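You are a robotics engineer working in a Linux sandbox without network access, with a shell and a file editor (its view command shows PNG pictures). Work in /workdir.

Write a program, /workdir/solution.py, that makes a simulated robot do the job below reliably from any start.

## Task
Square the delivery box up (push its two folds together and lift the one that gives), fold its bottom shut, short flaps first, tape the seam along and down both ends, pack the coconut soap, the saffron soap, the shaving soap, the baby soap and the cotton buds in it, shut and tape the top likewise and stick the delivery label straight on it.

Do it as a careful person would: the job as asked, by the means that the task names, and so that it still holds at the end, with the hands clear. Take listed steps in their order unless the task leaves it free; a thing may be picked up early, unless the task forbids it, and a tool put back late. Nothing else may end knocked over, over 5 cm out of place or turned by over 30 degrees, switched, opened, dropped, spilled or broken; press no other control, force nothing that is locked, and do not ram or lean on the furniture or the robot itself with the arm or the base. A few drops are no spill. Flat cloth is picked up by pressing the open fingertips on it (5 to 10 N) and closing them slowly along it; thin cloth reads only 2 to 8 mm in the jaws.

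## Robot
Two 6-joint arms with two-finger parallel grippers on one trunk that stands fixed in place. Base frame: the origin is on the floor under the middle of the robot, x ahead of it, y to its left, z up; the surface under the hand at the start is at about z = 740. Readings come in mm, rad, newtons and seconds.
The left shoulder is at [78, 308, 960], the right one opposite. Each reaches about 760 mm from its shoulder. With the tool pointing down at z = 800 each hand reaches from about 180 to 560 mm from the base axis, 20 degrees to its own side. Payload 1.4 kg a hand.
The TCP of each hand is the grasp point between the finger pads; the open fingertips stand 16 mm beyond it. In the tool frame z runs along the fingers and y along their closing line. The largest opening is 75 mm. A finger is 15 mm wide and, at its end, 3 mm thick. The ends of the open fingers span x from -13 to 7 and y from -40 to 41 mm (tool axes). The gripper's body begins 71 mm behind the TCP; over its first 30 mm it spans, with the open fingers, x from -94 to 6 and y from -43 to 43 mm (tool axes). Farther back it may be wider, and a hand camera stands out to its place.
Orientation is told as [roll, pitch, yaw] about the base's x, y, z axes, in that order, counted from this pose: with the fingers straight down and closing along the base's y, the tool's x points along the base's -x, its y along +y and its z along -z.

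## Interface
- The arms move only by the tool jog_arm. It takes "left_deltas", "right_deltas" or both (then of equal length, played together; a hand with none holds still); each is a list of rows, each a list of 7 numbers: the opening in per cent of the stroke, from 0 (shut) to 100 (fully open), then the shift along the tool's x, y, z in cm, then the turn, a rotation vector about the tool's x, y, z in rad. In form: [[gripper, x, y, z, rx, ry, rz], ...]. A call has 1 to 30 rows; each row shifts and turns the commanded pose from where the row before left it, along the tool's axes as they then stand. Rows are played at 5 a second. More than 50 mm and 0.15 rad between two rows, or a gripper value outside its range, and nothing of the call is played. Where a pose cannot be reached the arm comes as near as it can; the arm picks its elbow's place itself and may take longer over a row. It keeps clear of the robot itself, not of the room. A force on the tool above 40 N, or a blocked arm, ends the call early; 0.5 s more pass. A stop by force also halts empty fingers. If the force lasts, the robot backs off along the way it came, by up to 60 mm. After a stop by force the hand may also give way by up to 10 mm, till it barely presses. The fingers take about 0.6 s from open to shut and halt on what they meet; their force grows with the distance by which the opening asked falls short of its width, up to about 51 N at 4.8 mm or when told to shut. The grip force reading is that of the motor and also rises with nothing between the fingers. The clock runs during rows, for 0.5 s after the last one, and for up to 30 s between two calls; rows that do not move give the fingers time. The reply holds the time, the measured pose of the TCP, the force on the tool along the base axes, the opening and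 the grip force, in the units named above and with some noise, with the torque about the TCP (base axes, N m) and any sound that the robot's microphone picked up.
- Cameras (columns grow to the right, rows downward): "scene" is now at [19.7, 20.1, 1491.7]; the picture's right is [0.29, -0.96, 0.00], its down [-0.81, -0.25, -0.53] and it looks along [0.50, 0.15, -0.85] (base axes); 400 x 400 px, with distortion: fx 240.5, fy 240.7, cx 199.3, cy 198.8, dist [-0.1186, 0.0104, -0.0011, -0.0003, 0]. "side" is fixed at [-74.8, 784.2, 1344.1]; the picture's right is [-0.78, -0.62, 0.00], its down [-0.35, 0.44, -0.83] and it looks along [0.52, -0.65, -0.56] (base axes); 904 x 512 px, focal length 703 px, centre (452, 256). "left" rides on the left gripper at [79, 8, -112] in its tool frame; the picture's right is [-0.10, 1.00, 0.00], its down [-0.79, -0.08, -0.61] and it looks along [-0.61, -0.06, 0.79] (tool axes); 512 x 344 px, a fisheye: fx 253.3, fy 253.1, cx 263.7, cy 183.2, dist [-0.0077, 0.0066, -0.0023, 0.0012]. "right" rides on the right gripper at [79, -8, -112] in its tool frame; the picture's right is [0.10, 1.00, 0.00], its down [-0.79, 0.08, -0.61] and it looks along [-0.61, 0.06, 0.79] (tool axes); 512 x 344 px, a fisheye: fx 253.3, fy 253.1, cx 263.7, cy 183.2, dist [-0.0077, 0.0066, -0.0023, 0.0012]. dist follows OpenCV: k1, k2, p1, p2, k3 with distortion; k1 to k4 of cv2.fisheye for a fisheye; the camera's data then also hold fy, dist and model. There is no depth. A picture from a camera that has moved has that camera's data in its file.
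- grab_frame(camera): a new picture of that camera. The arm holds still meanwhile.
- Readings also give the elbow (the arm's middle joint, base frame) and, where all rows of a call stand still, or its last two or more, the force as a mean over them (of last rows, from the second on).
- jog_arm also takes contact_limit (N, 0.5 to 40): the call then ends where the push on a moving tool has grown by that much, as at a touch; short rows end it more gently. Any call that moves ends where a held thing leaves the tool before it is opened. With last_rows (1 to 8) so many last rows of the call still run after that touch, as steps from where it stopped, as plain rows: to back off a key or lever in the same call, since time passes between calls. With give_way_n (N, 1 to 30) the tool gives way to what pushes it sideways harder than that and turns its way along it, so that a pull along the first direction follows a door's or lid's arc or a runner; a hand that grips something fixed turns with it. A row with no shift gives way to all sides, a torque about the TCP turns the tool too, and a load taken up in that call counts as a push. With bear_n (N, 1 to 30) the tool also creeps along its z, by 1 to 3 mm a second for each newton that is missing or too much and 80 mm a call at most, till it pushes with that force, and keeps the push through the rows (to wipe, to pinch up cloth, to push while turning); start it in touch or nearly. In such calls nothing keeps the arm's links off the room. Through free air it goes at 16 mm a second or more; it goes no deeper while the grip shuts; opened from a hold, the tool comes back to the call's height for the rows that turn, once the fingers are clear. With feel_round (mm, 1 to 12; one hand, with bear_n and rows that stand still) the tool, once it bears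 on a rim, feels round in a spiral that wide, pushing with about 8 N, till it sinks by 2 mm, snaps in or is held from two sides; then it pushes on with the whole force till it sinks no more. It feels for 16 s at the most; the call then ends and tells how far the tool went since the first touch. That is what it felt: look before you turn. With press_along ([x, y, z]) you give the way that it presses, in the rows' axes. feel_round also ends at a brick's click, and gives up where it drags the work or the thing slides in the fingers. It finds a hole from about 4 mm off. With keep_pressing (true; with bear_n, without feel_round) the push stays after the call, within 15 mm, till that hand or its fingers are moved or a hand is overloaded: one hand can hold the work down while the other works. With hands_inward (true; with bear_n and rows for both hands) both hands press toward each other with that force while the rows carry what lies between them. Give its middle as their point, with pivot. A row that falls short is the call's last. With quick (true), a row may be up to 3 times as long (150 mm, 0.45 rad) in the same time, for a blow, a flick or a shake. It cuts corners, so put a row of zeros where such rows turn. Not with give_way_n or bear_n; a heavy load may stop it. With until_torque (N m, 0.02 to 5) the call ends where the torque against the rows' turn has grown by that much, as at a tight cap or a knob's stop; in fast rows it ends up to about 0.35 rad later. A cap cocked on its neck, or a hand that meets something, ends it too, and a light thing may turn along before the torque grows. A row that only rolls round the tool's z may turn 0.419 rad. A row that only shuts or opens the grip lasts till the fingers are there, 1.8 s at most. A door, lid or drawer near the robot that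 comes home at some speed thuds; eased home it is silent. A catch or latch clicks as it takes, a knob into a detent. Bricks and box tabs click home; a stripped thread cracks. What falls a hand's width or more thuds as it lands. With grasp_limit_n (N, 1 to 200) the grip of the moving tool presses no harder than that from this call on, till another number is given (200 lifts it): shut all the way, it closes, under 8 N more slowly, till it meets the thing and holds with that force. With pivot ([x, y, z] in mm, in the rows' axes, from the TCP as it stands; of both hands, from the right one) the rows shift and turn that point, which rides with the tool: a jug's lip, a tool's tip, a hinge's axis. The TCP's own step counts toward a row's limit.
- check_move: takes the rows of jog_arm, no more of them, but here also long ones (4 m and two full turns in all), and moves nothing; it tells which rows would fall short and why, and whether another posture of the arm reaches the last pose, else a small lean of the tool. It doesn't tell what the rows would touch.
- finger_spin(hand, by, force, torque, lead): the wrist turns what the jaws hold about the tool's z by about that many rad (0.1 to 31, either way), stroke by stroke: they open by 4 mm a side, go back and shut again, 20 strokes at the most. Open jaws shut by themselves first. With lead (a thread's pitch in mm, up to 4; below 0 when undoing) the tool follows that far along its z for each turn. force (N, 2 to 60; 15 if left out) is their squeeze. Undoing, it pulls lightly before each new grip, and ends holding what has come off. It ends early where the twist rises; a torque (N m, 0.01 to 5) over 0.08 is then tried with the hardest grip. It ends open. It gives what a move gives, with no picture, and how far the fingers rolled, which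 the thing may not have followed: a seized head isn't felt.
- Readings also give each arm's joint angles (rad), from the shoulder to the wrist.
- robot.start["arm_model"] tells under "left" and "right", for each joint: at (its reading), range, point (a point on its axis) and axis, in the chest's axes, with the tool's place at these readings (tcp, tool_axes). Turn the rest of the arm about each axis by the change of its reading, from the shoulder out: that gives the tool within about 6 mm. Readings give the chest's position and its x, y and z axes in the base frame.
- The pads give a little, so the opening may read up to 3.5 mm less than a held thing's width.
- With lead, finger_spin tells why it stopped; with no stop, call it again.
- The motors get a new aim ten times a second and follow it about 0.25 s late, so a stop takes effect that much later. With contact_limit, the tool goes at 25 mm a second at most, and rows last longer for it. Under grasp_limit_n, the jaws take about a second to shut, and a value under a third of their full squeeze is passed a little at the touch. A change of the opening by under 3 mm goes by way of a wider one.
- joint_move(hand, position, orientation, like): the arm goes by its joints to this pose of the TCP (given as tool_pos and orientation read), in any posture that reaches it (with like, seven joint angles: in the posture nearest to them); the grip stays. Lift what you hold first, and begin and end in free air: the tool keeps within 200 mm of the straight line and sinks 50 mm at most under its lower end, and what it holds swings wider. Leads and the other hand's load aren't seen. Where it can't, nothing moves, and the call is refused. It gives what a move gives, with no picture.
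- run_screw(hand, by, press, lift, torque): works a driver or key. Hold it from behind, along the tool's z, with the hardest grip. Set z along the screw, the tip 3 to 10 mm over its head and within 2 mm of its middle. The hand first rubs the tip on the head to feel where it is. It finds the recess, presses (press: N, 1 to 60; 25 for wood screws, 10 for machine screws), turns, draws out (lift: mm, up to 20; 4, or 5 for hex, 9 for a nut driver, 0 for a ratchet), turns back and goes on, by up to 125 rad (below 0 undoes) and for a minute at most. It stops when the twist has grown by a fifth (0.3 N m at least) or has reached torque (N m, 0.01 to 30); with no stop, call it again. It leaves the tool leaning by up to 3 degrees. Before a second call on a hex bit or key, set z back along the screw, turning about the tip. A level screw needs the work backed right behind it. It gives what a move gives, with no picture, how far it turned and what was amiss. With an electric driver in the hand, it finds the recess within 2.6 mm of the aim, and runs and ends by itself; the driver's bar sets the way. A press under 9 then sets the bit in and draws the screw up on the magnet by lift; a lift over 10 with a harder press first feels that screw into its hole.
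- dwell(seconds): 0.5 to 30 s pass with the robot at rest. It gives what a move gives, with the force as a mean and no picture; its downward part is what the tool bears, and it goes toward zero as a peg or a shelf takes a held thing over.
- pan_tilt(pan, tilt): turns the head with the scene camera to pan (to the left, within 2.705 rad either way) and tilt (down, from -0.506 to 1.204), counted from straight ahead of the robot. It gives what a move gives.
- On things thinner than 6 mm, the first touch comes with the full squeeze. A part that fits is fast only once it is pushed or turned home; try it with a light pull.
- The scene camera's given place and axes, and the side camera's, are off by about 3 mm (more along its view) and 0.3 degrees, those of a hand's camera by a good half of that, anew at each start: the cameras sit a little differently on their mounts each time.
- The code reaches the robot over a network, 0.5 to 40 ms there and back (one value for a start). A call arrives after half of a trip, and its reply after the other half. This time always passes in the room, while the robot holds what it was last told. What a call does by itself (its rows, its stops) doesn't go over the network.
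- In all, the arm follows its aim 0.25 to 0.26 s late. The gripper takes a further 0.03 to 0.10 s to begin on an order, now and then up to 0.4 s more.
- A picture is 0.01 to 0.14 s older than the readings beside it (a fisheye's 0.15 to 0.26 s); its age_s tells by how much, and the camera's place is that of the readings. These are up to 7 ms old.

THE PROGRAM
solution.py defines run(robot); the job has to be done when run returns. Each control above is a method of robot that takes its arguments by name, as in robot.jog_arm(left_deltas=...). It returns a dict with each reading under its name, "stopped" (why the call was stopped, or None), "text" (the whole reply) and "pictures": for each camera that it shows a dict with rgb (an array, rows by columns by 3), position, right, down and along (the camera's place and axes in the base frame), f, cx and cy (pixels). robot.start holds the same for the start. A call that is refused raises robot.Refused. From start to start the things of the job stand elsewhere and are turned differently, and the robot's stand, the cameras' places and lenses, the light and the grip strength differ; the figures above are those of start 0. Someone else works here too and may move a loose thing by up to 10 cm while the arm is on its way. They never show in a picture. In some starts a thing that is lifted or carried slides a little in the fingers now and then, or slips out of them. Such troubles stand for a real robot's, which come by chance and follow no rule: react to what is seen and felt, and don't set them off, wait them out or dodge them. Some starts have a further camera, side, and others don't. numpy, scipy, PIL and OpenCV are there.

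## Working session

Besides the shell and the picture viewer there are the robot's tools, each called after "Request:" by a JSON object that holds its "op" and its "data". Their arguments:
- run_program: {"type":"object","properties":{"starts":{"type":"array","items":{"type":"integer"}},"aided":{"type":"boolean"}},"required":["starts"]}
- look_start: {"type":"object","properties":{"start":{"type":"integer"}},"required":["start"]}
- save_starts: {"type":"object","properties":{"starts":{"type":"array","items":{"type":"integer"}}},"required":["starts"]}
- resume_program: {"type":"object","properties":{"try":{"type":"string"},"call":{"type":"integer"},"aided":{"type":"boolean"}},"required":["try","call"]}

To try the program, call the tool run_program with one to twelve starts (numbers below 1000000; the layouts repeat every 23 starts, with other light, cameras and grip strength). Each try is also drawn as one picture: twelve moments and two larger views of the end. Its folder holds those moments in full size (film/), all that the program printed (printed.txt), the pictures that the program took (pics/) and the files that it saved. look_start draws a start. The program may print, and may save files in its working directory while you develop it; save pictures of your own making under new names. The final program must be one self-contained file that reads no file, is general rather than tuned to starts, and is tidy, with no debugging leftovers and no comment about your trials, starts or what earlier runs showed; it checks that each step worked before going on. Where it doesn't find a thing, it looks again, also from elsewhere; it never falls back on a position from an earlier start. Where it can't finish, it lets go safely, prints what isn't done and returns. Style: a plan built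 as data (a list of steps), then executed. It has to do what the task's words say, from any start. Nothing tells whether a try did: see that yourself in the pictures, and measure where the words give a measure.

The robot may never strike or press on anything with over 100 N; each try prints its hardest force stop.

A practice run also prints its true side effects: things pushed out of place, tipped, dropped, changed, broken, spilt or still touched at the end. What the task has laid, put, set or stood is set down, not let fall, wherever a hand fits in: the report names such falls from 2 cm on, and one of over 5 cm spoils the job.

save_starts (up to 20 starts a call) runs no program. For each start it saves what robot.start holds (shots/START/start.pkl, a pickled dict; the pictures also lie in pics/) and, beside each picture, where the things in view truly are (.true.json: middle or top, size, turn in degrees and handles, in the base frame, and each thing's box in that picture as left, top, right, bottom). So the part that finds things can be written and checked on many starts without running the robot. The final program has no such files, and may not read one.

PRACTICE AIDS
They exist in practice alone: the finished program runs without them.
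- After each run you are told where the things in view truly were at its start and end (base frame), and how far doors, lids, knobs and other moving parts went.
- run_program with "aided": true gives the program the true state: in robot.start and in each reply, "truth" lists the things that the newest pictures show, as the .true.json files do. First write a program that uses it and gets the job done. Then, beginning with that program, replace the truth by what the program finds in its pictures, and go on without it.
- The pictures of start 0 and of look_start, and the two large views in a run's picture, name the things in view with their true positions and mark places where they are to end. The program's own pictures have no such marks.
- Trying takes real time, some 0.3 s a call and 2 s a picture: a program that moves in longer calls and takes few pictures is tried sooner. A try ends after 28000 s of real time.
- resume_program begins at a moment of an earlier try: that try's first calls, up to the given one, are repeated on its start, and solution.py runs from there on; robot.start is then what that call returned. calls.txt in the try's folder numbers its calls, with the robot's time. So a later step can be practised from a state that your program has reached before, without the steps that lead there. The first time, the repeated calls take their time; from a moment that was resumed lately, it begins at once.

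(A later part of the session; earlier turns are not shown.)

Request:
{"op": "run_program", "data": {"starts": [161,162,163,164,165,168,169,172,176,177,179,182]}}

```text
start 161: the program ran to its end; ended at 1656 s after 943 calls; force stops 0; side effects: none; picture: runs/116_start161/film.png
truly, at the start (base frame, mm): delivery box middle [358.0, 175.0, 742.0], turned -89.0 degrees; coconut soap middle [277.0, 392.0, 766.0], turned -56.0 degrees; delivery box inside top [313.0, 174.0, 813.0], turned -89.0 degrees; saffron soap middle [357.0, 453.0, 766.0], turned -81.0 degrees; shaving soap middle [365.0, 361.0, 760.0], turned 25.0 degrees; baby soap middle [513.0, 462.0, 764.0], turned 101.0 degrees; cotton buds middle [598.0, 399.0, 762.0], turned 103.0 degrees; delivery label middle [360.0, -126.0, 815.0], turned -88.0 degrees; delivery box back bottom flap middle [273.0, 34.0, 751.0], turned to 0.0 degrees (shut 90.0, open 0.0); delivery box back wall middle [359.0, 35.0, 751.0], turned to 178.0 degrees (shut 90.0, open 0.0); label feeder middle [398.0, -125.0, 777.0], turned -88.0 degrees; delivery box front bottom flap middle [271.0, 174.0, 742.0], turned to 0.0 degrees (shut 90.0, open 0.0); delivery box back top flap middle [446.0, 36.0, 751.0], turned to 0.0 degrees (shut 90.0, open 0.0); delivery box left bottom flap middle [275.0, 204.0, 748.0], turned to 0.0 degrees (shut 90.0, open 0.0); delivery box left wall middle [357.0, 205.0, 748.0], turned to 2.0 degrees (shut 90.0, open 0.0); delivery box front top flap middle [444.0, 176.0, 742.0], turned to 0.0 degrees (shut 90.0, open 0.0)
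truly, at the end (base frame, mm): delivery box middle [412.0, 73.0, 792.0], turned -177.0 degrees; coconut soap middle [357.0, 89.0, 773.0], turned 0.0 degrees; delivery box inside top [408.0, 145.0, 748.0], turned -177.0 degrees; saffron soap middle [356.0, 182.0, 773.0], turned 3.0 degrees; shaving soap middle [450.0, 174.0, 767.0], turned -177.0 degrees; baby soap middle [357.0, 137.0, 771.0], turned -179.0 degrees; cotton buds middle [456.0, 124.0, 769.0], turned 0.0 degrees; delivery label middle [411.0, 107.0, 845.0], turned -86.0 degrees; display hook middle [352.0, 542.0, 751.0], turned -87.0 degrees; pink face cloth middle [381.0, -421.0, 760.0], its own corners [[315.0, -353.0, 748.0], [306.0, -480.0, 744.0], [458.0, -497.0, 745.0], [459.0, -319.0, 743.0]], 33% lying open; display hook middle [352.0, 603.0, 751.0], turned -92.0 degrees; display hook middle [352.0, 659.0, 751.0], turned -88.0 degrees; red price ticket middle [465.0, 535.0, 755.0], turned -87.0 degrees; thumb nut middle [465.0, 605.0, 747.0], turned -90.0 degrees; thumb nut middle [465.0, 660.0, 747.0], turned -90.0 degrees; purple bath sock middle [430.0, -674.0, 745.0], its own corners (two of the hem, then the upper outer ends) [[311.0, -576.0, 748.0], [400.0, -739.0, 746.0], [582.0, -737.0, 747.0], [579.0, -675.0, 750.0]], the middle of its top edge [414.0, -656.0, 745.0], 100% lying open
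truly, parts that move: delivery box back bottom flap turns from 90 (shut) to 0 (open) degrees: 0 at the start, -1.6 to 90.3 on the way, 90 at the end; delivery box back wall turns from 90 (shut) to 0 (open) degrees: 178 at the start, 45 to 178 on the way, 90.5 at the end; delivery box front bottom flap turns from 90 (shut) to 0 (open) degrees: 0 at the start, 0 to 90.3 on the way, 90 at the end; delivery box back top flap turns from 90 (shut) to 0 (open) degrees: 0 at the start, -0.2 to 90.3 on the way, 90 at the end; delivery box left bottom flap turns from 90 (shut) to 0 (open) degrees: 0 at the start, 0 to 143.4 on the way, 89.7 at the end; delivery box left wall turns from 90 (shut) to 0 (open) degrees: 2 at the start, 2 to 135 on the way, 89.5 at the end; delivery box front top flap turns from 90 (shut) to 0 (open) degrees: 0 at the start, -1.7 to 90.3 on the way, 90.3 at the end; delivery box left top flap turns from 90 (shut) to 0 (open) degrees: 0 at the start, 0 to 122.6 on the way, 89.9 at the end

start 162: the program ran to its end; ended at 1558 s after 893 calls; force stops 0; side effects: none; picture: runs/116_start162/film.png
truly, at the start (base frame, mm): delivery box middle [442.0, 148.0, 742.0], turned -103.0 degrees; coconut soap middle [384.0, 319.0, 766.0], turned 113.0 degrees; delivery box inside top [399.0, 158.0, 813.0], turned -103.0 degrees; saffron soap middle [418.0, 403.0, 766.0], turned -161.0 degrees; shaving soap middle [573.0, 329.0, 760.0], turned 111.0 degrees; baby soap middle [315.0, 277.0, 764.0], turned 85.0 degrees; cotton buds middle [610.0, 434.0, 762.0], turned -81.0 degrees; delivery label middle [422.0, -207.0, 815.0], turned -84.0 degrees; delivery box back bottom flap middle [327.0, 31.0, 751.0], turned to 0.0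 degrees (shut 90.0, open 0.0); delivery box right bottom flap middle [324.0, 1.0, 744.0], turned to -0.0 degrees (shut 90.0, open 0.0); delivery box back wall middle [411.0, 11.0, 751.0], turned to 178.0 degrees (shut 90.0, open 0.0); delivery box right wall middle [404.0, -18.0, 744.0], turned to 2.0 degrees (shut 90.0, open 0.0); display hook middle [402.0, 492.0, 751.0], turned -87.0 degrees; display hook middle [402.0, 553.0, 751.0], turned -92.0 degrees; delivery box front bottom flap middle [358.0, 167.0, 742.0], turned to 0.0 degrees (shut 90.0, open 0.0); delivery box left bottom flap middle [369.0, 196.0, 748.0], turned to 0.0 degrees (shut 90.0, open 0.0)
truly, at the end (base frame, mm): delivery box middle [435.0, 45.0, 792.0], turned 179.0 degrees; coconut soap middle [380.0, 72.0, 773.0], turned 174.0 degrees; delivery box inside top [436.0, 117.0, 748.0], turned 179.0 degrees; saffron soap middle [384.0, 172.0, 773.0], turned 179.0 degrees; shaving soap middle [484.0, 141.0, 767.0], turned 179.0 degrees; baby soap middle [381.0, 116.0, 771.0], turned 177.0 degrees; cotton buds middle [482.0, 93.0, 769.0], turned 176.0 degrees; delivery label middle [437.0, 82.0, 845.0], turned -91.0 degrees; display hook middle [402.0, 492.0, 751.0], turned -87.0 degrees; pink face cloth middle [431.0, -471.0, 760.0], its own corners [[365.0, -403.0, 748.0], [356.0, -530.0, 744.0], [508.0, -547.0, 745.0], [509.0, -369.0, 743.0]], 33% lying open; display hook middle [402.0, 553.0, 751.0], turned -92.0 degrees; display hook middle [402.0, 609.0, 751.0], turned -88.0 degrees; red price ticket middle [515.0, 485.0, 755.0], turned -87.0 degrees; thumb nut middle [515.0, 555.0, 747.0], turned -90.0 degrees; thumb nut middle [515.0, 610.0, 747.0], turned -90.0 degrees; square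 upright middle [605.0, 525.0, 828.0], turned -90.0 degrees
truly, parts that move: delivery box back bottom flap turns from 90 (shut) to 0 (open) degrees: 0 at the start, -1.5 to 90.4 on the way, 90 at the end; delivery box right bottom flap turns from 90 (shut) to 0 (open) degrees: -0 at the start, -0 to 141.3 on the way, 89.7 at the end; delivery box back wall turns from 90 (shut) to 0 (open) degrees: 178 at the start, 45 to 178 on the way, 90.7 at the end; delivery box right wall turns from 90 (shut) to 0 (open) degrees: 2 at the start, 2 to 135 on the way, 89.3 at the end; delivery box front bottom flap turns from 90 (shut) to 0 (open) degrees: 0 at the start, 0 to 90.3 on the way, 90 at the end; delivery box left bottom flap turns from 90 (shut) to 0 (open) degrees: 0 at the start, 0 to 144.5 on the way, 89.7 at the end; delivery box left wall turns from 90 (shut) to 0 (open) degrees: 2 at the start, 2 to 135 on the way, 89.3 at the end; delivery box left top flap turns from 90 (shut) to 0 (open) degrees: 0 at the start, 0 to 118.8 on the way, 89.8 at the end

start 163: the program ran to its end; ended at 1784 s after 1017 calls; force stops 0; side effects: none; picture: runs/116_start163/film.png
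truly, at the start (base frame, mm): delivery box middle [360.0, 50.0, 742.0], turned -90.0 degrees; coconut soap middle [253.0, 331.0, 766.0], turned -146.0 degrees; delivery box inside top [315.0, 50.0, 813.0], turned -90.0 degrees; saffron soap middle [289.0, 202.0, 766.0], turned -11.0 degrees; shaving soap middle [432.0, 225.0, 760.0], turned -2.0 degrees; baby soap middle [539.0, 99.0, 764.0], turned -176.0 degrees; cotton buds middle [503.0, 281.0, 762.0], turned -71.0 degrees; delivery label middle [263.0, -285.0, 815.0], turned -90.0 degrees; label feeder middle [301.0, -285.0, 777.0], turned -90.0 degrees; pink face cloth middle [331.0, -571.0, 760.0], its own corners [[266.0, -503.0, 748.0], [257.0, -630.0, 744.0], [409.0, -647.0, 745.0], [409.0, -469.0, 743.0]], 33% lying open; display hook middle [302.0, 392.0, 751.0], turned -87.0 degrees; red price ticket middle [415.0, 385.0, 755.0], turned -87.0 degrees; delivery box left bottom flap middle [278.0, 80.0, 748.0], turned to 0.0 degrees (shut 90.0, open 0.0); display hook middle [302.0, 454.0, 751.0], turned -92.0 degrees; delivery box left wall middle [360.0, 80.0, 748.0], turned to 2.0 degrees (shut 90.0, open 0.0); square upright middle [505.0, 425.0, 828.0], turned -90.0 degrees
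truly, at the end (base frame, mm): delivery box middle [423.0, 41.0, 792.0], turned 178.0 degrees; coconut soap middle [372.0, 65.0, 773.0], turned 174.0 degrees; delivery box inside top [425.0, 113.0, 748.0], turned 178.0 degrees; saffron soap middle [377.0, 162.0, 773.0], turned -2.0 degrees; shaving soap middle [472.0, 141.0, 767.0], turned 177.0 degrees; baby soap middle [371.0, 112.0, 771.0], turned 175.0 degrees; cotton buds middle [473.0, 88.0, 769.0], turned -4.0 degrees; delivery label middle [428.0, 76.0, 846.0], turned -93.0 degrees; display hook middle [302.0, 509.0, 751.0], turned -88.0 degrees; pink face cloth middle [331.0, -571.0, 760.0], its own corners [[266.0, -503.0, 748.0], [257.0, -630.0, 744.0], [409.0, -647.0, 745.0], [409.0, -469.0, 743.0]], 33% lying open; display hook middle [302.0, 454.0, 751.0], turned -92.0 degrees; display hook middle [302.0, 392.0, 751.0], turned -87.0 degrees; header sign middle [298.0, 710.0, 778.0], turned -91.0 degrees; thumb nut middle [415.0, 510.0, 747.0], turned -90.0 degrees; cross bar middle [240.0, 710.0, 752.0], turned -89.0 degrees; thumb nut middle [415.0, 455.0, 747.0], turned -90.0 degrees
truly, parts that move: delivery box left bottom flap turns from 90 (shut) to 0 (open) degrees: 0 at the start, 0 to 144.8 on the way, 89.7 at the end; delivery box left wall turns from 90 (shut) to 0 (open) degrees: 2 at the start, 2 to 135 on the way, 89.3 at the end; delivery box left top flap turns from 90 (shut) to 0 (open) degrees: 0 at the start, 0 to 120.3 on the way, 89.9 at the end; delivery box front top flap turns from 90 (shut) to 0 (open) degrees: 0 at the start, -1.6 to 90.3 on the way, 90.2 at the end; delivery box back top flap turns from 90 (shut) to 0 (open) degrees: 0 at the start, -0.4 to 90.3 on the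 way, 89.9 at the end; delivery box back wall turns from 90 (shut) to 0 (open) degrees: 178 at the start, 45 to 178 on the way, 90.7 at the end; delivery box front bottom flap turns from 90 (shut) to 0 (open) degrees: 0 at the start, 0 to 90.3 on the way, 90 at the end; delivery box back bottom flap turns from 90 (shut) to 0 (open) degrees: 0 at the start, -1.6 to 90.3 on the way, 90 at the end

start 164: the program ran to its end; ended at 1686 s after 1001 calls; force stops 0; side effects: none; picture: runs/116_start164/film.png
truly, at the start (base frame, mm): delivery box middle [456.0, 154.0, 742.0], turned -72.0 degrees; coconut soap middle [397.0, 326.0, 766.0], turned 149.0 degrees; delivery box inside top [414.0, 140.0, 814.0], turned -72.0 degrees; saffron soap middle [521.0, 324.0, 766.0], turned -137.0 degrees; shaving soap middle [620.0, 418.0, 760.0], turned 144.0 degrees; baby soap middle [467.0, 402.0, 764.0], turned -5.0 degrees; cotton buds middle [623.0, 218.0, 762.0], turned -128.0 degrees; delivery label middle [390.0, -182.0, 815.0], turned -75.0 degrees; delivery box back bottom flap middle [418.0, -6.0, 750.0], turned to 0.0 degrees (shut 90.0, open 0.0); delivery box front bottom flap middle [374.0, 127.0, 742.0], turned to 0.0 degrees (shut 90.0, open 0.0); delivery box left bottom flap middle [368.0, 157.0, 748.0], turned to 0.0 degrees (shut 90.0, open 0.0); display hook middle [402.0, 609.0, 751.0], turned -88.0 degrees; display hook middle [402.0, 553.0, 751.0], turned -92.0 degrees; label feeder middle [427.0, -172.0, 777.0], turned -75.0 degrees; cross bar middle [340.0, 810.0, 752.0], turned -89.0 degrees; display hook middle [402.0, 492.0, 751.0], turned -87.0 degrees
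truly, at the end (base frame, mm): delivery box middle [418.0, 51.0, 792.0], turned 179.0 degrees; coconut soap middle [366.0, 72.0, 773.0], turned 176.0 degrees; delivery box inside top [419.0, 123.0, 748.0], turned 179.0 degrees; saffron soap middle [370.0, 172.0, 773.0], turned 0.0 degrees; shaving soap middle [464.0, 148.0, 767.0], turned 178.0 degrees; baby soap middle [365.0, 120.0, 771.0], turned -3.0 degrees; cotton buds middle [468.0, 97.0, 769.0], turned -3.0 degrees; delivery label middle [422.0, 86.0, 845.0], turned -90.0 degrees; pink face cloth middle [431.0, -471.0, 760.0], its own corners [[365.0, -403.0, 748.0], [356.0, -530.0, 744.0], [508.0, -547.0, 745.0], [509.0, -369.0, 743.0]], 33% lying open; display hook middle [402.0, 492.0, 751.0], turned -87.0 degrees; display hook middle [402.0, 553.0, 751.0], turned -92.0 degrees; display hook middle [402.0, 609.0, 751.0], turned -88.0 degrees; red price ticket middle [515.0, 485.0, 755.0], turned -87.0 degrees; thumb nut middle [515.0, 555.0, 747.0], turned -90.0 degrees; thumb nut middle [515.0, 610.0, 747.0], turned -90.0 degrees; cross bar middle [340.0, 810.0, 752.0], turned -89.0 degrees
truly, parts that move: delivery box back bottom flap turns from 90 (shut) to 0 (open) degrees: 0 at the start, -1.7 to 90.3 on the way, 90 at the end; delivery box front bottom flap turns from 90 (shut) to 0 (open) degrees: 0 at the start, 0 to 90.3 on the way, 90 at the end; delivery box left bottom flap turns from 90 (shut) to 0 (open) degrees: 0 at the start, 0 to 144.4 on the way, 89.7 at the end; delivery box back wall turns from 90 (shut) to 0 (open) degrees: 178 at the start, 45 to 178 on the way, 90.5 at the end; delivery box right wall turns from 90 (shut) to 0 (open) degrees: 2 at the start, 2 to 135 on the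 way, 89.5 at the end; delivery box left wall turns from 90 (shut) to 0 (open) degrees: 2 at the start, 2 to 135 on the way, 89.4 at the end; delivery box back top flap turns from 90 (shut) to 0 (open) degrees: 0 at the start, -0.5 to 90.3 on the way, 89.9 at the end; delivery box front top flap turns from 90 (shut) to 0 (open) degrees: 0 at the start, -1.6 to 90.3 on the way, 90.2 at the end

start 165: the program ran to its end; ended at 1903 s after 1075 calls; force stops 0; side effects: none; picture: runs/116_start165/film.png
truly, at the start (base frame, mm): delivery box middle [410.0, 200.0, 742.0], turned -90.0 degrees; coconut soap middle [316.0, 441.0, 766.0], turned 145.0 degrees; delivery box inside top [365.0, 200.0, 813.0], turned -90.0 degrees; saffron soap middle [543.0, 493.0, 766.0], turned 148.0 degrees; shaving soap middle [514.0, 339.0, 760.0], turned 90.0 degrees; baby soap middle [582.0, 207.0, 764.0], turned 98.0 degrees; cotton buds middle [578.0, 395.0, 762.0], turned -89.0 degrees; delivery label middle [313.0, -135.0, 815.0], turned -90.0 degrees; delivery box back bottom flap middle [324.0, 60.0, 751.0], turned to 0.0 degrees (shut 90.0, open 0.0); label feeder middle [351.0, -135.0, 777.0], turned -90.0 degrees; delivery box back wall middle [410.0, 60.0, 751.0], turned to 178.0 degrees (shut 90.0, open 0.0); delivery box left bottom flap middle [327.0, 230.0, 748.0], turned to 0.0 degrees (shut 90.0, open 0.0); display hook middle [352.0, 542.0, 751.0], turned -87.0 degrees; delivery box left wall middle [410.0, 230.0, 748.0], turned to 2.0 degrees (shut 90.0, open 0.0); delivery box front bottom flap middle [324.0, 200.0, 742.0], turned to 0.0 degrees (shut 90.0, open 0.0); red price ticket middle [465.0, 535.0, 755.0], turned -87.0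 degrees
truly, at the end (base frame, mm): delivery box middle [407.0, 63.0, 792.0], turned 180.0 degrees; coconut soap middle [356.0, 94.0, 773.0], turned 176.0 degrees; delivery box inside top [408.0, 135.0, 748.0], turned 180.0 degrees; saffron soap middle [355.0, 187.0, 773.0], turned -178.0 degrees; shaving soap middle [451.0, 160.0, 767.0], turned -180.0 degrees; baby soap middle [356.0, 136.0, 771.0], turned -1.0 degrees; cotton buds middle [456.0, 110.0, 769.0], turned 179.0 degrees; delivery label middle [409.0, 99.0, 845.0], turned -91.0 degrees; display hook middle [352.0, 542.0, 751.0], turned -87.0 degrees; pink face cloth middle [381.0, -421.0, 760.0], its own corners [[315.0, -353.0, 748.0], [307.0, -480.0, 744.0], [459.0, -497.0, 745.0], [459.0, -319.0, 743.0]], 33% lying open; display hook middle [352.0, 604.0, 751.0], turned -92.0 degrees; display hook middle [352.0, 659.0, 751.0], turned -88.0 degrees; red price ticket middle [465.0, 535.0, 755.0], turned -87.0 degrees; thumb nut middle [465.0, 605.0, 747.0], turned -90.0 degrees; square upright middle [555.0, 575.0, 828.0], turned -90.0 degrees; thumb nut middle [465.0, 660.0, 747.0], turned -90.0 degrees
truly, parts that move: delivery box back bottom flap turns from 90 (shut) to 0 (open) degrees: 0 at the start, -1.6 to 90.3 on the way, 90 at the end; delivery box back wall turns from 90 (shut) to 0 (open) degrees: 178 at the start, 45 to 178 on the way, 90.7 at the end; delivery box left bottom flap turns from 90 (shut) to 0 (open) degrees: 0 at the start, 0 to 142.1 on the way, 89.7 at the end; delivery box left wall turns from 90 (shut) to 0 (open) degrees: 2 at the start, 2 to 135 on the way, 89.3 at the end; delivery box front bottom flap turns from 90 (shut) to 0 (open) degrees: 0 at the start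, 0 to 90.3 on the way, 90 at the end; delivery box left top flap turns from 90 (shut) to 0 (open) degrees: 0 at the start, 0 to 120.3 on the way, 90 at the end; delivery box front top flap turns from 90 (shut) to 0 (open) degrees: 0 at the start, -1.7 to 90.3 on the way, 90.3 at the end; delivery box back top flap turns from 90 (shut) to 0 (open) degrees: 0 at the start, -1.5 to 90.3 on the way, 90 at the end

start 168: the program ran to its end; ended at 1614 s after 920 calls; force stops 0; side effects: none; picture: runs/116_start168/film.png
truly, at the start (base frame, mm): delivery box middle [377.0, 29.0, 742.0], turned -106.0 degrees; coconut soap middle [497.0, 286.0, 766.0], turned -32.0 degrees; delivery box inside top [334.0, 41.0, 813.0], turned -106.0 degrees; saffron soap middle [403.0, 223.0, 766.0], turned -107.0 degrees; shaving soap middle [488.0, 185.0, 760.0], turned 162.0 degrees; baby soap middle [566.0, 103.0, 764.0], turned -153.0 degrees; cotton buds middle [390.0, 327.0, 762.0], turned -175.0 degrees; delivery label middle [306.0, -319.0, 815.0], turned -72.0 degrees; delivery box back wall middle [339.0, -106.0, 751.0], turned to 178.0 degrees (shut 90.0, open 0.0); delivery box back bottom flap middle [256.0, -83.0, 751.0], turned to 0.0 degrees (shut 90.0, open 0.0); delivery box back top flap middle [422.0, -129.0, 751.0], turned to 0.0 degrees (shut 90.0, open 0.0); header sign middle [348.0, 710.0, 778.0], turned -91.0 degrees; display hook middle [352.0, 509.0, 751.0], turned -88.0 degrees; cross bar middle [290.0, 710.0, 752.0], turned -89.0 degrees; delivery box front bottom flap middle [294.0, 52.0, 742.0], turned to 0.0 degrees (shut 90.0, open 0.0); delivery box left wall middle [385.0, 58.0, 748.0], turned to 2.0 degrees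 (shut 90.0, open 0.0)
truly, at the end (base frame, mm): delivery box middle [403.0, 4.0, 792.0], turned 170.0 degrees; coconut soap middle [472.0, 117.0, 773.0], turned 168.0 degrees; delivery box inside top [415.0, 75.0, 748.0], turned 170.0 degrees; saffron soap middle [455.0, 17.0, 773.0], turned 172.0 degrees; shaving soap middle [366.0, 55.0, 767.0], turned 173.0 degrees; baby soap middle [465.0, 67.0, 771.0], turned -10.0 degrees; cotton buds middle [367.0, 102.0, 769.0], turned 171.0 degrees; delivery label middle [411.0, 37.0, 845.0], turned -99.0 degrees; pink face cloth middle [381.0, -571.0, 760.0], its own corners [[316.0, -503.0, 748.0], [307.0, -630.0, 744.0], [459.0, -647.0, 745.0], [459.0, -469.0, 743.0]], 33% lying open; display hook middle [352.0, 509.0, 751.0], turned -88.0 degrees; display hook middle [352.0, 454.0, 751.0], turned -92.0 degrees; display hook middle [352.0, 392.0, 751.0], turned -87.0 degrees; label feeder middle [342.0, -307.0, 777.0], turned -72.0 degrees; header sign middle [348.0, 710.0, 778.0], turned -91.0 degrees; cross bar middle [290.0, 710.0, 752.0], turned -89.0 degrees; thumb nut middle [465.0, 510.0, 747.0], turned -90.0 degrees
truly, parts that move: delivery box back wall turns from 90 (shut) to 0 (open) degrees: 178 at the start, 45 to 178 on the way, 90.7 at the end; delivery box back bottom flap turns from 90 (shut) to 0 (open) degrees: 0 at the start, -1.7 to 90.3 on the way, 90 at the end; delivery box back top flap turns from 90 (shut) to 0 (open) degrees: 0 at the start, -1 to 90.3 on the way, 89.9 at the end; delivery box front bottom flap turns from 90 (shut) to 0 (open) degrees: 0 at the start, 0 to 90.3 on the way, 90 at the end; delivery box left wall turns from 90 (shut) to 0 (open) degrees: 2 at the start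, 2 to 135 on the way, 89.3 at the end; delivery box left top flap turns from 90 (shut) to 0 (open) degrees: 0 at the start, 0 to 118 on the way, 89.9 at the end; delivery box front top flap turns from 90 (shut) to 0 (open) degrees: 0 at the start, -1.5 to 90.3 on the way, 90.3 at the end; delivery box left bottom flap turns from 90 (shut) to 0 (open) degrees: 0 at the start, 0 to 144.4 on the way, 89.7 at the end

start 169: the program ran to its end; ended at 1863 s after 1106 calls; force stops 0; side effects: none; picture: runs/116_start169/film.png
truly, at the start (base frame, mm): delivery box middle [460.0, 0.0, 742.0], turned -90.0 degrees; coconut soap middle [634.0, 256.0, 766.0], turned 179.0 degrees; delivery box inside top [415.0, 0.0, 813.0], turned -90.0 degrees; saffron soap middle [412.0, 195.0, 766.0], turned -93.0 degrees; shaving soap middle [657.0, 160.0, 760.0], turned -90.0 degrees; baby soap middle [559.0, 177.0, 764.0], turned 44.0 degrees; cotton buds middle [502.0, 272.0, 762.0], turned 7.0 degrees; delivery label middle [363.0, -335.0, 815.0], turned -90.0 degrees; header sign middle [398.0, 660.0, 778.0], turned -91.0 degrees; cross bar middle [340.0, 660.0, 752.0], turned -89.0 degrees; label feeder middle [401.0, -335.0, 777.0], turned -90.0 degrees; pink face cloth middle [431.0, -621.0, 760.0], its own corners [[366.0, -553.0, 748.0], [357.0, -680.0, 744.0], [509.0, -697.0, 745.0], [509.0, -519.0, 743.0]], 33% lying open; display hook middle [402.0, 459.0, 751.0], turned -88.0 degrees; display hook middle [402.0, 404.0, 751.0], turned -92.0 degrees; thumb nut middle [515.0, 460.0, 747.0], turned -90.0 degrees; display hook middle [402.0, 342.0, 751.0], turned -87.0 degrees
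truly, at the end (base frame, mm): delivery box middle [418.0, 42.0, 792.0], turned 178.0 degrees; coconut soap middle [369.0, 75.0, 773.0], turned 176.0 degrees; delivery box inside top [420.0, 114.0, 748.0], turned 178.0 degrees; saffron soap middle [372.0, 170.0, 773.0], turned -1.0 degrees; shaving soap middle [463.0, 136.0, 767.0], turned -3.0 degrees; baby soap middle [367.0, 119.0, 771.0], turned 178.0 degrees; cotton buds middle [468.0, 87.0, 769.0], turned 177.0 degrees; delivery label middle [421.0, 78.0, 845.0], turned -93.0 degrees; cross bar middle [340.0, 660.0, 752.0], turned -89.0 degrees; header sign middle [398.0, 660.0, 778.0], turned -91.0 degrees; display hook middle [402.0, 459.0, 751.0], turned -88.0 degrees; pink face cloth middle [431.0, -621.0, 760.0], its own corners [[366.0, -553.0, 748.0], [357.0, -680.0, 744.0], [509.0, -697.0, 745.0], [509.0, -519.0, 743.0]], 33% lying open; display hook middle [402.0, 404.0, 751.0], turned -92.0 degrees; label feeder middle [401.0, -335.0, 777.0], turned -90.0 degrees; display hook middle [402.0, 342.0, 751.0], turned -87.0 degrees; thumb nut middle [515.0, 460.0, 747.0], turned -90.0 degrees
truly, parts that move: delivery box left bottom flap turns from 90 (shut) to 0 (open) degrees: 0 at the start, 0 to 140.5 on the way, 89.7 at the end; delivery box front bottom flap turns from 90 (shut) to 0 (open) degrees: 0 at the start, 0 to 90.3 on the way, 90 at the end; delivery box left wall turns from 90 (shut) to 0 (open) degrees: 2 at the start, 2 to 135 on the way, 89.2 at the end; delivery box back bottom flap turns from 90 (shut) to 0 (open) degrees: 0 at the start, -1.3 to 90.3 on the way, 90 at the end; delivery box left top flap turns from 90 (shut) to 0 (open) degrees: 0 at the start, 0 to 119.1 on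 the way, 89.9 at the end; delivery box back wall turns from 90 (shut) to 0 (open) degrees: 178 at the start, 45 to 178 on the way, 90.8 at the end; delivery box front top flap turns from 90 (shut) to 0 (open) degrees: 0 at the start, -1.6 to 90.3 on the way, 90.2 at the end; delivery box back top flap turns from 90 (shut) to 0 (open) degrees: 0 at the start, -1.5 to 90.3 on the way, 89.9 at the end

start 172: the program ran to its end; ended at 1754 s after 1060 calls; force stops 0; side effects: none; picture: runs/116_start172/film.png
truly, at the start (base frame, mm): delivery box middle [410.0, 50.0, 742.0], turned -90.0 degrees; coconut soap middle [311.0, 319.0, 766.0], turned -172.0 degrees; delivery box inside top [365.0, 50.0, 813.0], turned -90.0 degrees; saffron soap middle [409.0, 184.0, 766.0], turned 7.0 degrees; shaving soap middle [577.0, 275.0, 760.0], turned 127.0 degrees; baby soap middle [569.0, 87.0, 764.0], turned 66.0 degrees; cotton buds middle [303.0, 217.0, 762.0], turned -33.0 degrees; delivery label middle [313.0, -285.0, 815.0], turned -90.0 degrees; delivery box back bottom flap middle [324.0, -90.0, 751.0], turned to 0.0 degrees (shut 90.0, open 0.0); delivery box front bottom flap middle [324.0, 50.0, 742.0], turned to 0.0 degrees (shut 90.0, open 0.0); delivery box left bottom flap middle [328.0, 80.0, 748.0], turned to 0.0 degrees (shut 90.0, open 0.0); delivery box back wall middle [410.0, -90.0, 751.0], turned to 178.0 degrees (shut 90.0, open 0.0); display hook middle [352.0, 392.0, 751.0], turned -87.0 degrees; delivery box right wall middle [410.0, -120.0, 744.0], turned to 2.0 degrees (shut 90.0, open 0.0); delivery box left wall middle [410.0, 80.0, 748.0], turned to 2.0 degrees (shut 90.0, open 0.0); red price ticket middle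 [465.0, 385.0, 755.0], turned -87.0 degrees
truly, at the end (base frame, mm): delivery box middle [410.0, -17.0, 792.0], turned 168.0 degrees; coconut soap middle [483.0, 92.0, 773.0], turned -14.0 degrees; delivery box inside top [425.0, 53.0, 748.0], turned 168.0 degrees; saffron soap middle [463.0, -7.0, 773.0], turned 168.0 degrees; shaving soap middle [374.0, 34.0, 767.0], turned 169.0 degrees; baby soap middle [473.0, 43.0, 771.0], turned 168.0 degrees; cotton buds middle [379.0, 89.0, 769.0], turned -12.0 degrees; delivery label middle [417.0, 17.0, 845.0], turned -103.0 degrees; display hook middle [352.0, 509.0, 751.0], turned -88.0 degrees; pink face cloth middle [381.0, -571.0, 760.0], its own corners [[316.0, -503.0, 748.0], [307.0, -630.0, 744.0], [459.0, -647.0, 745.0], [459.0, -469.0, 743.0]], 33% lying open; display hook middle [352.0, 454.0, 751.0], turned -92.0 degrees; display hook middle [352.0, 392.0, 751.0], turned -87.0 degrees; header sign middle [348.0, 710.0, 778.0], turned -91.0 degrees; cross bar middle [290.0, 710.0, 752.0], turned -89.0 degrees; thumb nut middle [465.0, 510.0, 747.0], turned -90.0 degrees; label feeder middle [351.0, -285.0, 777.0], turned -90.0 degrees
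truly, parts that move: delivery box back bottom flap turns from 90 (shut) to 0 (open) degrees: 0 at the start, -1.6 to 90.3 on the way, 90 at the end; delivery box front bottom flap turns from 90 (shut) to 0 (open) degrees: 0 at the start, 0 to 90.3 on the way, 90 at the end; delivery box left bottom flap turns from 90 (shut) to 0 (open) degrees: 0 at the start, 0 to 145 on the way, 89.7 at the end; delivery box back wall turns from 90 (shut) to 0 (open) degrees: 178 at the start, 45 to 178 on the way, 90.8 at the end; delivery box right wall turns from 90 (shut) to 0 (open) degrees: 2 at the start, 2 to 135 on the way, 89.2 at the end; delivery box left wall turns from 90 (shut) to 0 (open) degrees: 2 at the start, 2 to 135 on the way, 89.2 at the end; delivery box front top flap turns from 90 (shut) to 0 (open) degrees: 0 at the start, -1.5 to 90.3 on the way, 90.3 at the end; delivery box left top flap turns from 90 (shut) to 0 (open) degrees: 0 at the start, 0 to 122.9 on the way, 89.9 at the end

start 176: the program ran to its end; ended at 1777 s after 1052 calls; force stops 0; side effects: none; picture: runs/116_start176/film.png
truly, at the start (base frame, mm): delivery box middle [510.0, 200.0, 742.0], turned -90.0 degrees; coconut soap middle [381.0, 387.0, 766.0], turned -164.0 degrees; delivery box inside top [465.0, 200.0, 813.0], turned -90.0 degrees; saffron soap middle [682.0, 191.0, 766.0], turned 144.0 degrees; shaving soap middle [601.0, 343.0, 760.0], turned 98.0 degrees; baby soap middle [486.0, 488.0, 764.0], turned 4.0 degrees; cotton buds middle [653.0, 465.0, 762.0], turned 56.0 degrees; delivery label middle [413.0, -135.0, 815.0], turned -90.0 degrees; delivery box back bottom flap middle [424.0, 60.0, 751.0], turned to 0.0 degrees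 (shut 90.0, open 0.0); label feeder middle [451.0, -135.0, 777.0], turned -90.0 degrees; delivery box back wall middle [510.0, 60.0, 751.0], turned to 178.0 degrees (shut 90.0, open 0.0); delivery box front bottom flap middle [424.0, 200.0, 742.0], turned to 0.0 degrees (shut 90.0, open 0.0); delivery box left bottom flap middle [428.0, 230.0, 748.0], turned to 0.0 degrees (shut 90.0, open 0.0); delivery box back top flap middle [596.0, 60.0, 751.0], turned to 0.0 degrees (shut 90.0, open 0.0); delivery box left wall middle [510.0, 230.0, 748.0], turned to 2.0 degrees (shut 90.0, open 0.0); display hook middle [452.0, 542.0, 751.0], turned -87.0 degrees
truly, at the end (base frame, mm): delivery box middle [426.0, 64.0, 792.0], turned -179.0 degrees; coconut soap middle [373.0, 85.0, 773.0], turned 176.0 degrees; delivery box inside top [425.0, 136.0, 748.0], turned -179.0 degrees; saffron soap middle [376.0, 178.0, 773.0], turned -180.0 degrees; shaving soap middle [471.0, 161.0, 767.0], turned -1.0 degrees; baby soap middle [373.0, 135.0, 771.0], turned -1.0 degrees; cotton buds middle [476.0, 110.0, 769.0], turned 179.0 degrees; delivery label middle [427.0, 101.0, 845.0], turned -90.0 degrees; display hook middle [452.0, 542.0, 751.0], turned -87.0 degrees; display hook middle [452.0, 603.0, 751.0], turned -92.0 degrees; pink face cloth middle [481.0, -421.0, 760.0], its own corners [[415.0, -353.0, 748.0], [406.0, -480.0, 744.0], [558.0, -497.0, 745.0], [559.0, -319.0, 743.0]], 33% lying open; display hook middle [452.0, 659.0, 751.0], turned -88.0 degrees; red price ticket middle [565.0, 535.0, 755.0], turned -87.0 degrees; delivery box back wall middle [423.0, 208.0, 792.0], turned to 90.8 degrees (shut 90.0, open 0.0); delivery box back top flap middle [423.0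, 172.0, 843.0], turned to 89.9 degrees (shut 90.0, open 0.0); thumb nut middle [565.0, 605.0, 747.0], turned -90.0 degrees
truly, parts that move: delivery box back bottom flap turns from 90 (shut) to 0 (open) degrees: 0 at the start, -1.5 to 90.3 on the way, 90 at the end; delivery box back wall turns from 90 (shut) to 0 (open) degrees: 178 at the start, 45 to 178 on the way, 90.8 at the end; delivery box front bottom flap turns from 90 (shut) to 0 (open) degrees: 0 at the start, 0 to 90.3 on the way, 90 at the end; delivery box left bottom flap turns from 90 (shut) to 0 (open) degrees: 0 at the start, 0 to 144.7 on the way, 89.7 at the end; delivery box back top flap turns from 90 (shut) to 0 (open) degrees: 0 at the start, -0.9 to 90.3 on the way, 89.9 at the end; delivery box left wall turns from 90 (shut) to 0 (open) degrees: 2 at the start, 2 to 135 on the way, 89.2 at the end; delivery box left top flap turns from 90 (shut) to 0 (open) degrees: 0 at the start, 0 to 120.3 on the way, 89.9 at the end; delivery box front top flap turns from 90 (shut) to 0 (open) degrees: 0 at the start, -1.7 to 90.3 on the way, 90.2 at the end

start 177: the program ran to its end; ended at 1761 s after 1068 calls; force stops 0; side effects: none; picture: runs/116_start177/film.png
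truly, at the start (base frame, mm): delivery box middle [512.0, 87.0, 742.0], turned -63.0 degrees; coconut soap middle [437.0, 301.0, 766.0], turned -92.0 degrees; delivery box inside top [473.0, 67.0, 814.0], turned -63.0 degrees; saffron soap middle [511.0, 260.0, 766.0], turned 119.0 degrees; shaving soap middle [507.0, 381.0, 760.0], turned 157.0 degrees; baby soap middle [615.0, 310.0, 764.0], turned -88.0 degrees; cotton buds middle [688.0, 216.0, 762.0], turned -103.0 degrees; delivery label middle [470.0, -252.0, 815.0], turned -80.0 degrees; delivery box left bottom flap middle [425.0, 76.0, 748.0], turned to 0.0 degrees (shut 90.0, open 0.0); delivery box front bottom flap middle [435.0, 48.0, 742.0], turned to 0.0 degrees (shut 90.0, open 0.0); delivery box back bottom flap middle [498.0, -77.0, 750.0], turned to 0.0 degrees (shut 90.0, open 0.0); delivery box left wall middle [499.0, 114.0, 748.0], turned to 2.0 degrees (shut 90.0, open 0.0); delivery box back wall middle [575.0, -38.0, 750.0], turned to 178.0 degrees (shut 90.0, open 0.0); label feeder middle [508.0, -245.0, 777.0], turned -80.0 degrees; display hook middle [502.0, 503.0, 751.0], turned -92.0 degrees; delivery box left top flap middle [572.0, 151.0, 748.0], turned to 0.0 degrees (shut 90.0, open 0.0)
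truly, at the end (base frame, mm): delivery box middle [456.0, 12.0, 792.0], turned 175.0 degrees; coconut soap middle [407.0, 39.0, 773.0], turned -9.0 degrees; delivery box inside top [462.0, 83.0, 748.0], turned 175.0 degrees; saffron soap middle [418.0, 137.0, 773.0], turned 176.0 degrees; shaving soap middle [508.0, 108.0, 767.0], turned -5.0 degrees; baby soap middle [411.0, 89.0, 771.0], turned 174.0 degrees; cotton buds middle [508.0, 52.0, 769.0], turned -7.0 degrees; delivery label middle [461.0, 47.0, 845.0], turned -95.0 degrees; display hook middle [502.0, 503.0, 751.0], turned -92.0 degrees; pink face cloth middle [531.0, -521.0, 760.0], its own corners [[465.0, -453.0, 748.0], [456.0, -580.0, 744.0], [608.0, -597.0, 745.0], [609.0, -419.0, 743.0]], 33% lying open; display hook middle [502.0, 559.0, 751.0], turned -88.0 degrees; display hook middle [502.0, 442.0, 751.0], turned -87.0 degrees; cross bar middle [440.0, 760.0, 752.0], turned -89.0 degrees; header sign middle [498.0, 760.0, 778.0], turned -91.0 degrees
truly, parts that move: delivery box left bottom flap turns from 90 (shut) to 0 (open) degrees: 0 at the start, 0 to 142.8 on the way, 89.7 at the end; delivery box front bottom flap turns from 90 (shut) to 0 (open) degrees: 0 at the start, 0 to 90.3 on the way, 90 at the end; delivery box back bottom flap turns from 90 (shut) to 0 (open) degrees: 0 at the start, -0.9 to 90.3 on the way, 90 at the end; delivery box left wall turns from 90 (shut) to 0 (open) degrees: 2 at the start, 2 to 135 on the way, 89.2 at the end; delivery box back wall turns from 90 (shut) to 0 (open) degrees: 178 at the start, 45 to 178 on the way, 90.8 at the end; delivery box left top flap turns from 90 (shut) to 0 (open) degrees: 0 at the start, 0 to 122.4 on the way,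 89.7 at the end; delivery box front top flap turns from 90 (shut) to 0 (open) degrees: 0 at the start, -1.5 to 90.3 on the way, 90 at the end; delivery box back top flap turns from 90 (shut) to 0 (open) degrees: 0 at the start, -1 to 90.3 on the way, 89.9 at the end

start 179: the program ran to its end; ended at 1642 s after 962 calls; force stops 0; side effects: none; picture: runs/116_start179/film.png
truly, at the start (base frame, mm): delivery box middle [488.0, 178.0, 742.0], turned -80.0 degrees; coconut soap middle [405.0, 412.0, 766.0], turned 115.0 degrees; delivery box inside top [444.0, 170.0, 814.0], turned -80.0 degrees; saffron soap middle [305.0, 161.0, 766.0], turned -100.0 degrees; shaving soap middle [481.0, 344.0, 760.0], turned -115.0 degrees; baby soap middle [358.0, 320.0, 764.0], turned -85.0 degrees; cotton buds middle [569.0, 410.0, 762.0], turned -6.0 degrees; delivery label middle [400.0, -200.0, 815.0], turned -95.0 degrees; delivery box back bottom flap middle [427.0, 25.0, 750.0], turned to 0.0 degrees (shut 90.0, open 0.0); delivery box front bottom flap middle [403.0, 163.0, 742.0], turned to 0.0 degrees (shut 90.0, open 0.0); delivery box left bottom flap middle [401.0, 193.0, 749.0], turned to 0.0 degrees (shut 90.0, open 0.0); display hook middle [402.0, 609.0, 751.0], turned -88.0 degrees; display hook middle [402.0, 554.0, 751.0], turned -92.0 degrees; cross bar middle [340.0, 810.0, 752.0], turned -89.0 degrees; delivery box back wall middle [512.0, 40.0, 750.0], turned to 178.0 degrees (shut 90.0, open 0.0); display hook middle [402.0, 492.0, 751.0], turned -87.0 degrees
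truly, at the end (base frame, mm): delivery box middle [421.0, 51.0, 792.0], turned 180.0 degrees; coconut soap middle [369.0, 71.0, 773.0], turned 178.0 degrees; delivery box inside top [421.0, 122.0, 748.0], turned 180.0 degrees; saffron soap middle [369.0, 173.0, 773.0], turned -179.0 degrees; shaving soap middle [464.0, 142.0, 767.0], turned 0.0 degrees; baby soap middle [370.0, 120.0, 771.0], turned 179.0 degrees; cotton buds middle [469.0, 91.0, 769.0], turned 178.0 degrees; delivery label middle [421.0, 87.0, 845.0], turned -91.0 degrees; pink face cloth middle [431.0, -471.0, 760.0], its own corners [[366.0, -403.0, 748.0], [357.0, -530.0, 744.0], [509.0, -547.0, 745.0], [509.0, -369.0, 743.0]], 33% lying open; display hook middle [402.0, 492.0, 751.0], turned -87.0 degrees; display hook middle [402.0, 554.0, 751.0], turned -92.0 degrees; display hook middle [402.0, 609.0, 751.0], turned -88.0 degrees; red price ticket middle [515.0, 485.0, 755.0], turned -87.0 degrees; thumb nut middle [515.0, 555.0, 747.0], turned -90.0 degrees; thumb nut middle [515.0, 610.0, 747.0], turned -90.0 degrees; cross bar middle [340.0, 810.0, 752.0], turned -89.0 degrees
truly, parts that move: delivery box back bottom flap turns from 90 (shut) to 0 (open) degrees: 0 at the start, -1.7 to 90.4 on the way, 90 at the end; delivery box front bottom flap turns from 90 (shut) to 0 (open) degrees: 0 at the start, 0 to 90.3 on the way, 90 at the end; delivery box left bottom flap turns from 90 (shut) to 0 (open) degrees: 0 at the start, 0 to 141.3 on the way, 89.7 at the end; delivery box back wall turns from 90 (shut) to 0 (open) degrees: 178 at the start, 45 to 178 on the way, 90.8 at the end; delivery box left wall turns from 90 (shut) to 0 (open) degrees: 2 at the start, 2 to 135 on the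 way, 89.2 at the end; delivery box back top flap turns from 90 (shut) to 0 (open) degrees: 0 at the start, -0.7 to 90.3 on the way, 90 at the end; delivery box left top flap turns from 90 (shut) to 0 (open) degrees: 0 at the start, 0 to 125.2 on the way, 89.9 at the end; delivery box front top flap turns from 90 (shut) to 0 (open) degrees: 0 at the start, -1.7 to 90.3 on the way, 90.2 at the end

start 182: the program ran to its end; ended at 1706 s after 995 calls; force stops 0; side effects: none; picture: runs/116_start182/film.png
truly, at the start (base frame, mm): delivery box middle [420.0, 161.0, 742.0], turned -112.0 degrees; coconut soap middle [290.0, 397.0, 766.0], turned -101.0 degrees; delivery box inside top [379.0, 177.0, 813.0], turned -112.0 degrees; saffron soap middle [409.0, 412.0, 766.0], turned -76.0 degrees; shaving soap middle [479.0, 397.0, 760.0], turned -64.0 degrees; baby soap middle [584.0, 90.0, 764.0], turned -70.0 degrees; cotton buds middle [571.0, 302.0, 762.0], turned -162.0 degrees; delivery label middle [335.0, -185.0, 815.0], turned -99.0 degrees; delivery box right bottom flap middle [280.0, 34.0, 744.0], turned to -0.0 degrees (shut 90.0, open 0.0); delivery box back bottom flap middle [287.0, 64.0, 751.0], turned to 0.0 degrees (shut 90.0, open 0.0); delivery box back wall middle [367.0, 31.0, 751.0], turned to 178.0 degrees (shut 90.0, open 0.0); delivery box back top flap middle [447.0, -1.0, 751.0], turned to 0.0 degrees (shut 90.0, open 0.0); label feeder middle [373.0, -191.0, 777.0], turned -99.0 degrees; delivery box front bottom flap middle [340.0, 193.0, 742.0], turned to 0.0 degrees (shut 90.0, open 0.0); delivery box left bottom flap middle [355.0, 220.0, 748.0], turned to 0.0 degrees (shut 90.0, open 0.0); delivery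 box left wall middle [431.0, 189.0, 748.0], turned to 2.0 degrees (shut 90.0, open 0.0)
truly, at the end (base frame, mm): delivery box middle [409.0, 54.0, 792.0], turned -178.0 degrees; coconut soap middle [355.0, 74.0, 773.0], turned 178.0 degrees; delivery box inside top [407.0, 126.0, 748.0], turned -178.0 degrees; saffron soap middle [355.0, 176.0, 773.0], turned 3.0 degrees; shaving soap middle [447.0, 152.0, 767.0], turned 1.0 degrees; baby soap middle [355.0, 121.0, 771.0], turned -179.0 degrees; cotton buds middle [456.0, 101.0, 769.0], turned 3.0 degrees; delivery label middle [409.0, 92.0, 845.0], turned -87.0 degrees; pink face cloth middle [381.0, -471.0, 760.0], its own corners [[315.0, -403.0, 748.0], [306.0, -530.0, 744.0], [458.0, -547.0, 745.0], [459.0, -369.0, 743.0]], 33% lying open; display hook middle [352.0, 492.0, 751.0], turned -87.0 degrees; display hook middle [352.0, 553.0, 751.0], turned -92.0 degrees; display hook middle [352.0, 609.0, 751.0], turned -88.0 degrees; red price ticket middle [465.0, 485.0, 755.0], turned -87.0 degrees; thumb nut middle [465.0, 555.0, 747.0], turned -90.0 degrees; thumb nut middle [465.0, 610.0, 747.0], turned -90.0 degrees; square upright middle [555.0, 525.0, 828.0], turned -90.0 degrees
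truly, parts that move: delivery box right bottom flap turns from 90 (shut) to 0 (open) degrees: -0 at the start, -0 to 142.5 on the way, 89.7 at the end; delivery box back bottom flap turns from 90 (shut) to 0 (open) degrees: 0 at the start, -1.5 to 90.3 on the way, 90 at the end; delivery box back wall turns from 90 (shut) to 0 (open) degrees: 178 at the start, 45 to 178 on the way, 90.8 at the end; delivery box back top flap turns from 90 (shut) to 0 (open) degrees: 0 at the start, -1.2 to 90.3 on the way, 89.8 at the end; delivery box front bottom flap turns from 90 (shut) to 0 (open) degrees: 0 at the start, 0 to 90.3 on the way, 90 at the end; delivery box left bottom flap turns from 90 (shut) to 0 (open) degrees: 0 at the start, 0 to 144.4 on the way, 89.7 at the end; delivery box left wall turns from 90 (shut) to 0 (open) degrees: 2 at the start, 2 to 135 on the way, 89.2 at the end; delivery box left top flap turns from 90 (shut) to 0 (open) degrees: 0 at the start, 0 to 125.4 on the way, 89.9 at the end
```

```bash
cd /workdir; wc -c runs/116_start*/printed.txt; cat runs/116_start*/printed.txt; ls runs/116_start161/film; ls runs/116_start161/pics | tail -8; dev/py -c "
import cv2; print(cv2.imread('runs/116_start161/film.png').shape)
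import glob
for f in sorted(glob.glob('runs/116_start161/film/*'))[-4:]: print(f, cv2.imread(f).shape)"; tail -3 runs/116_start161/calls.txt | cut -c1-300
```

```text
0 runs/116_start161/printed.txt
0 runs/116_start162/printed.txt
0 runs/116_start163/printed.txt
0 runs/116_start164/printed.txt
0 runs/116_start165/printed.txt
0 runs/116_start168/printed.txt
0 runs/116_start169/printed.txt
0 runs/116_start172/printed.txt
0 runs/116_start176/printed.txt
0 runs/116_start177/printed.txt
0 runs/116_start179/printed.txt
0 runs/116_start182/printed.txt
0 total
00_0s.png
01_91s.png
02_247s.png
03_474s.png
04_630s.png
05_832s.png
06_991s.png
07_1106s.png
08_1254s.png
09_1419s.png
10_1516s.png
11_1656s.png
961_left.json
961_left.png
981_scene.json
981_scene.png
982_left.json
982_left.png
983_right.json
983_right.png
(1000, 1280, 3)
runs/116_start161/film/08_1254s.png (400, 640, 3)
runs/116_start161/film/09_1419s.png (400, 640, 3)
runs/116_start161/film/10_1516s.png (400, 640, 3)
runs/116_start161/film/11_1656s.png (400, 640, 3)
941 1649.8 s grab_frame
942 1649.8 s grab_frame
943 1655.7 s jog_arm
```

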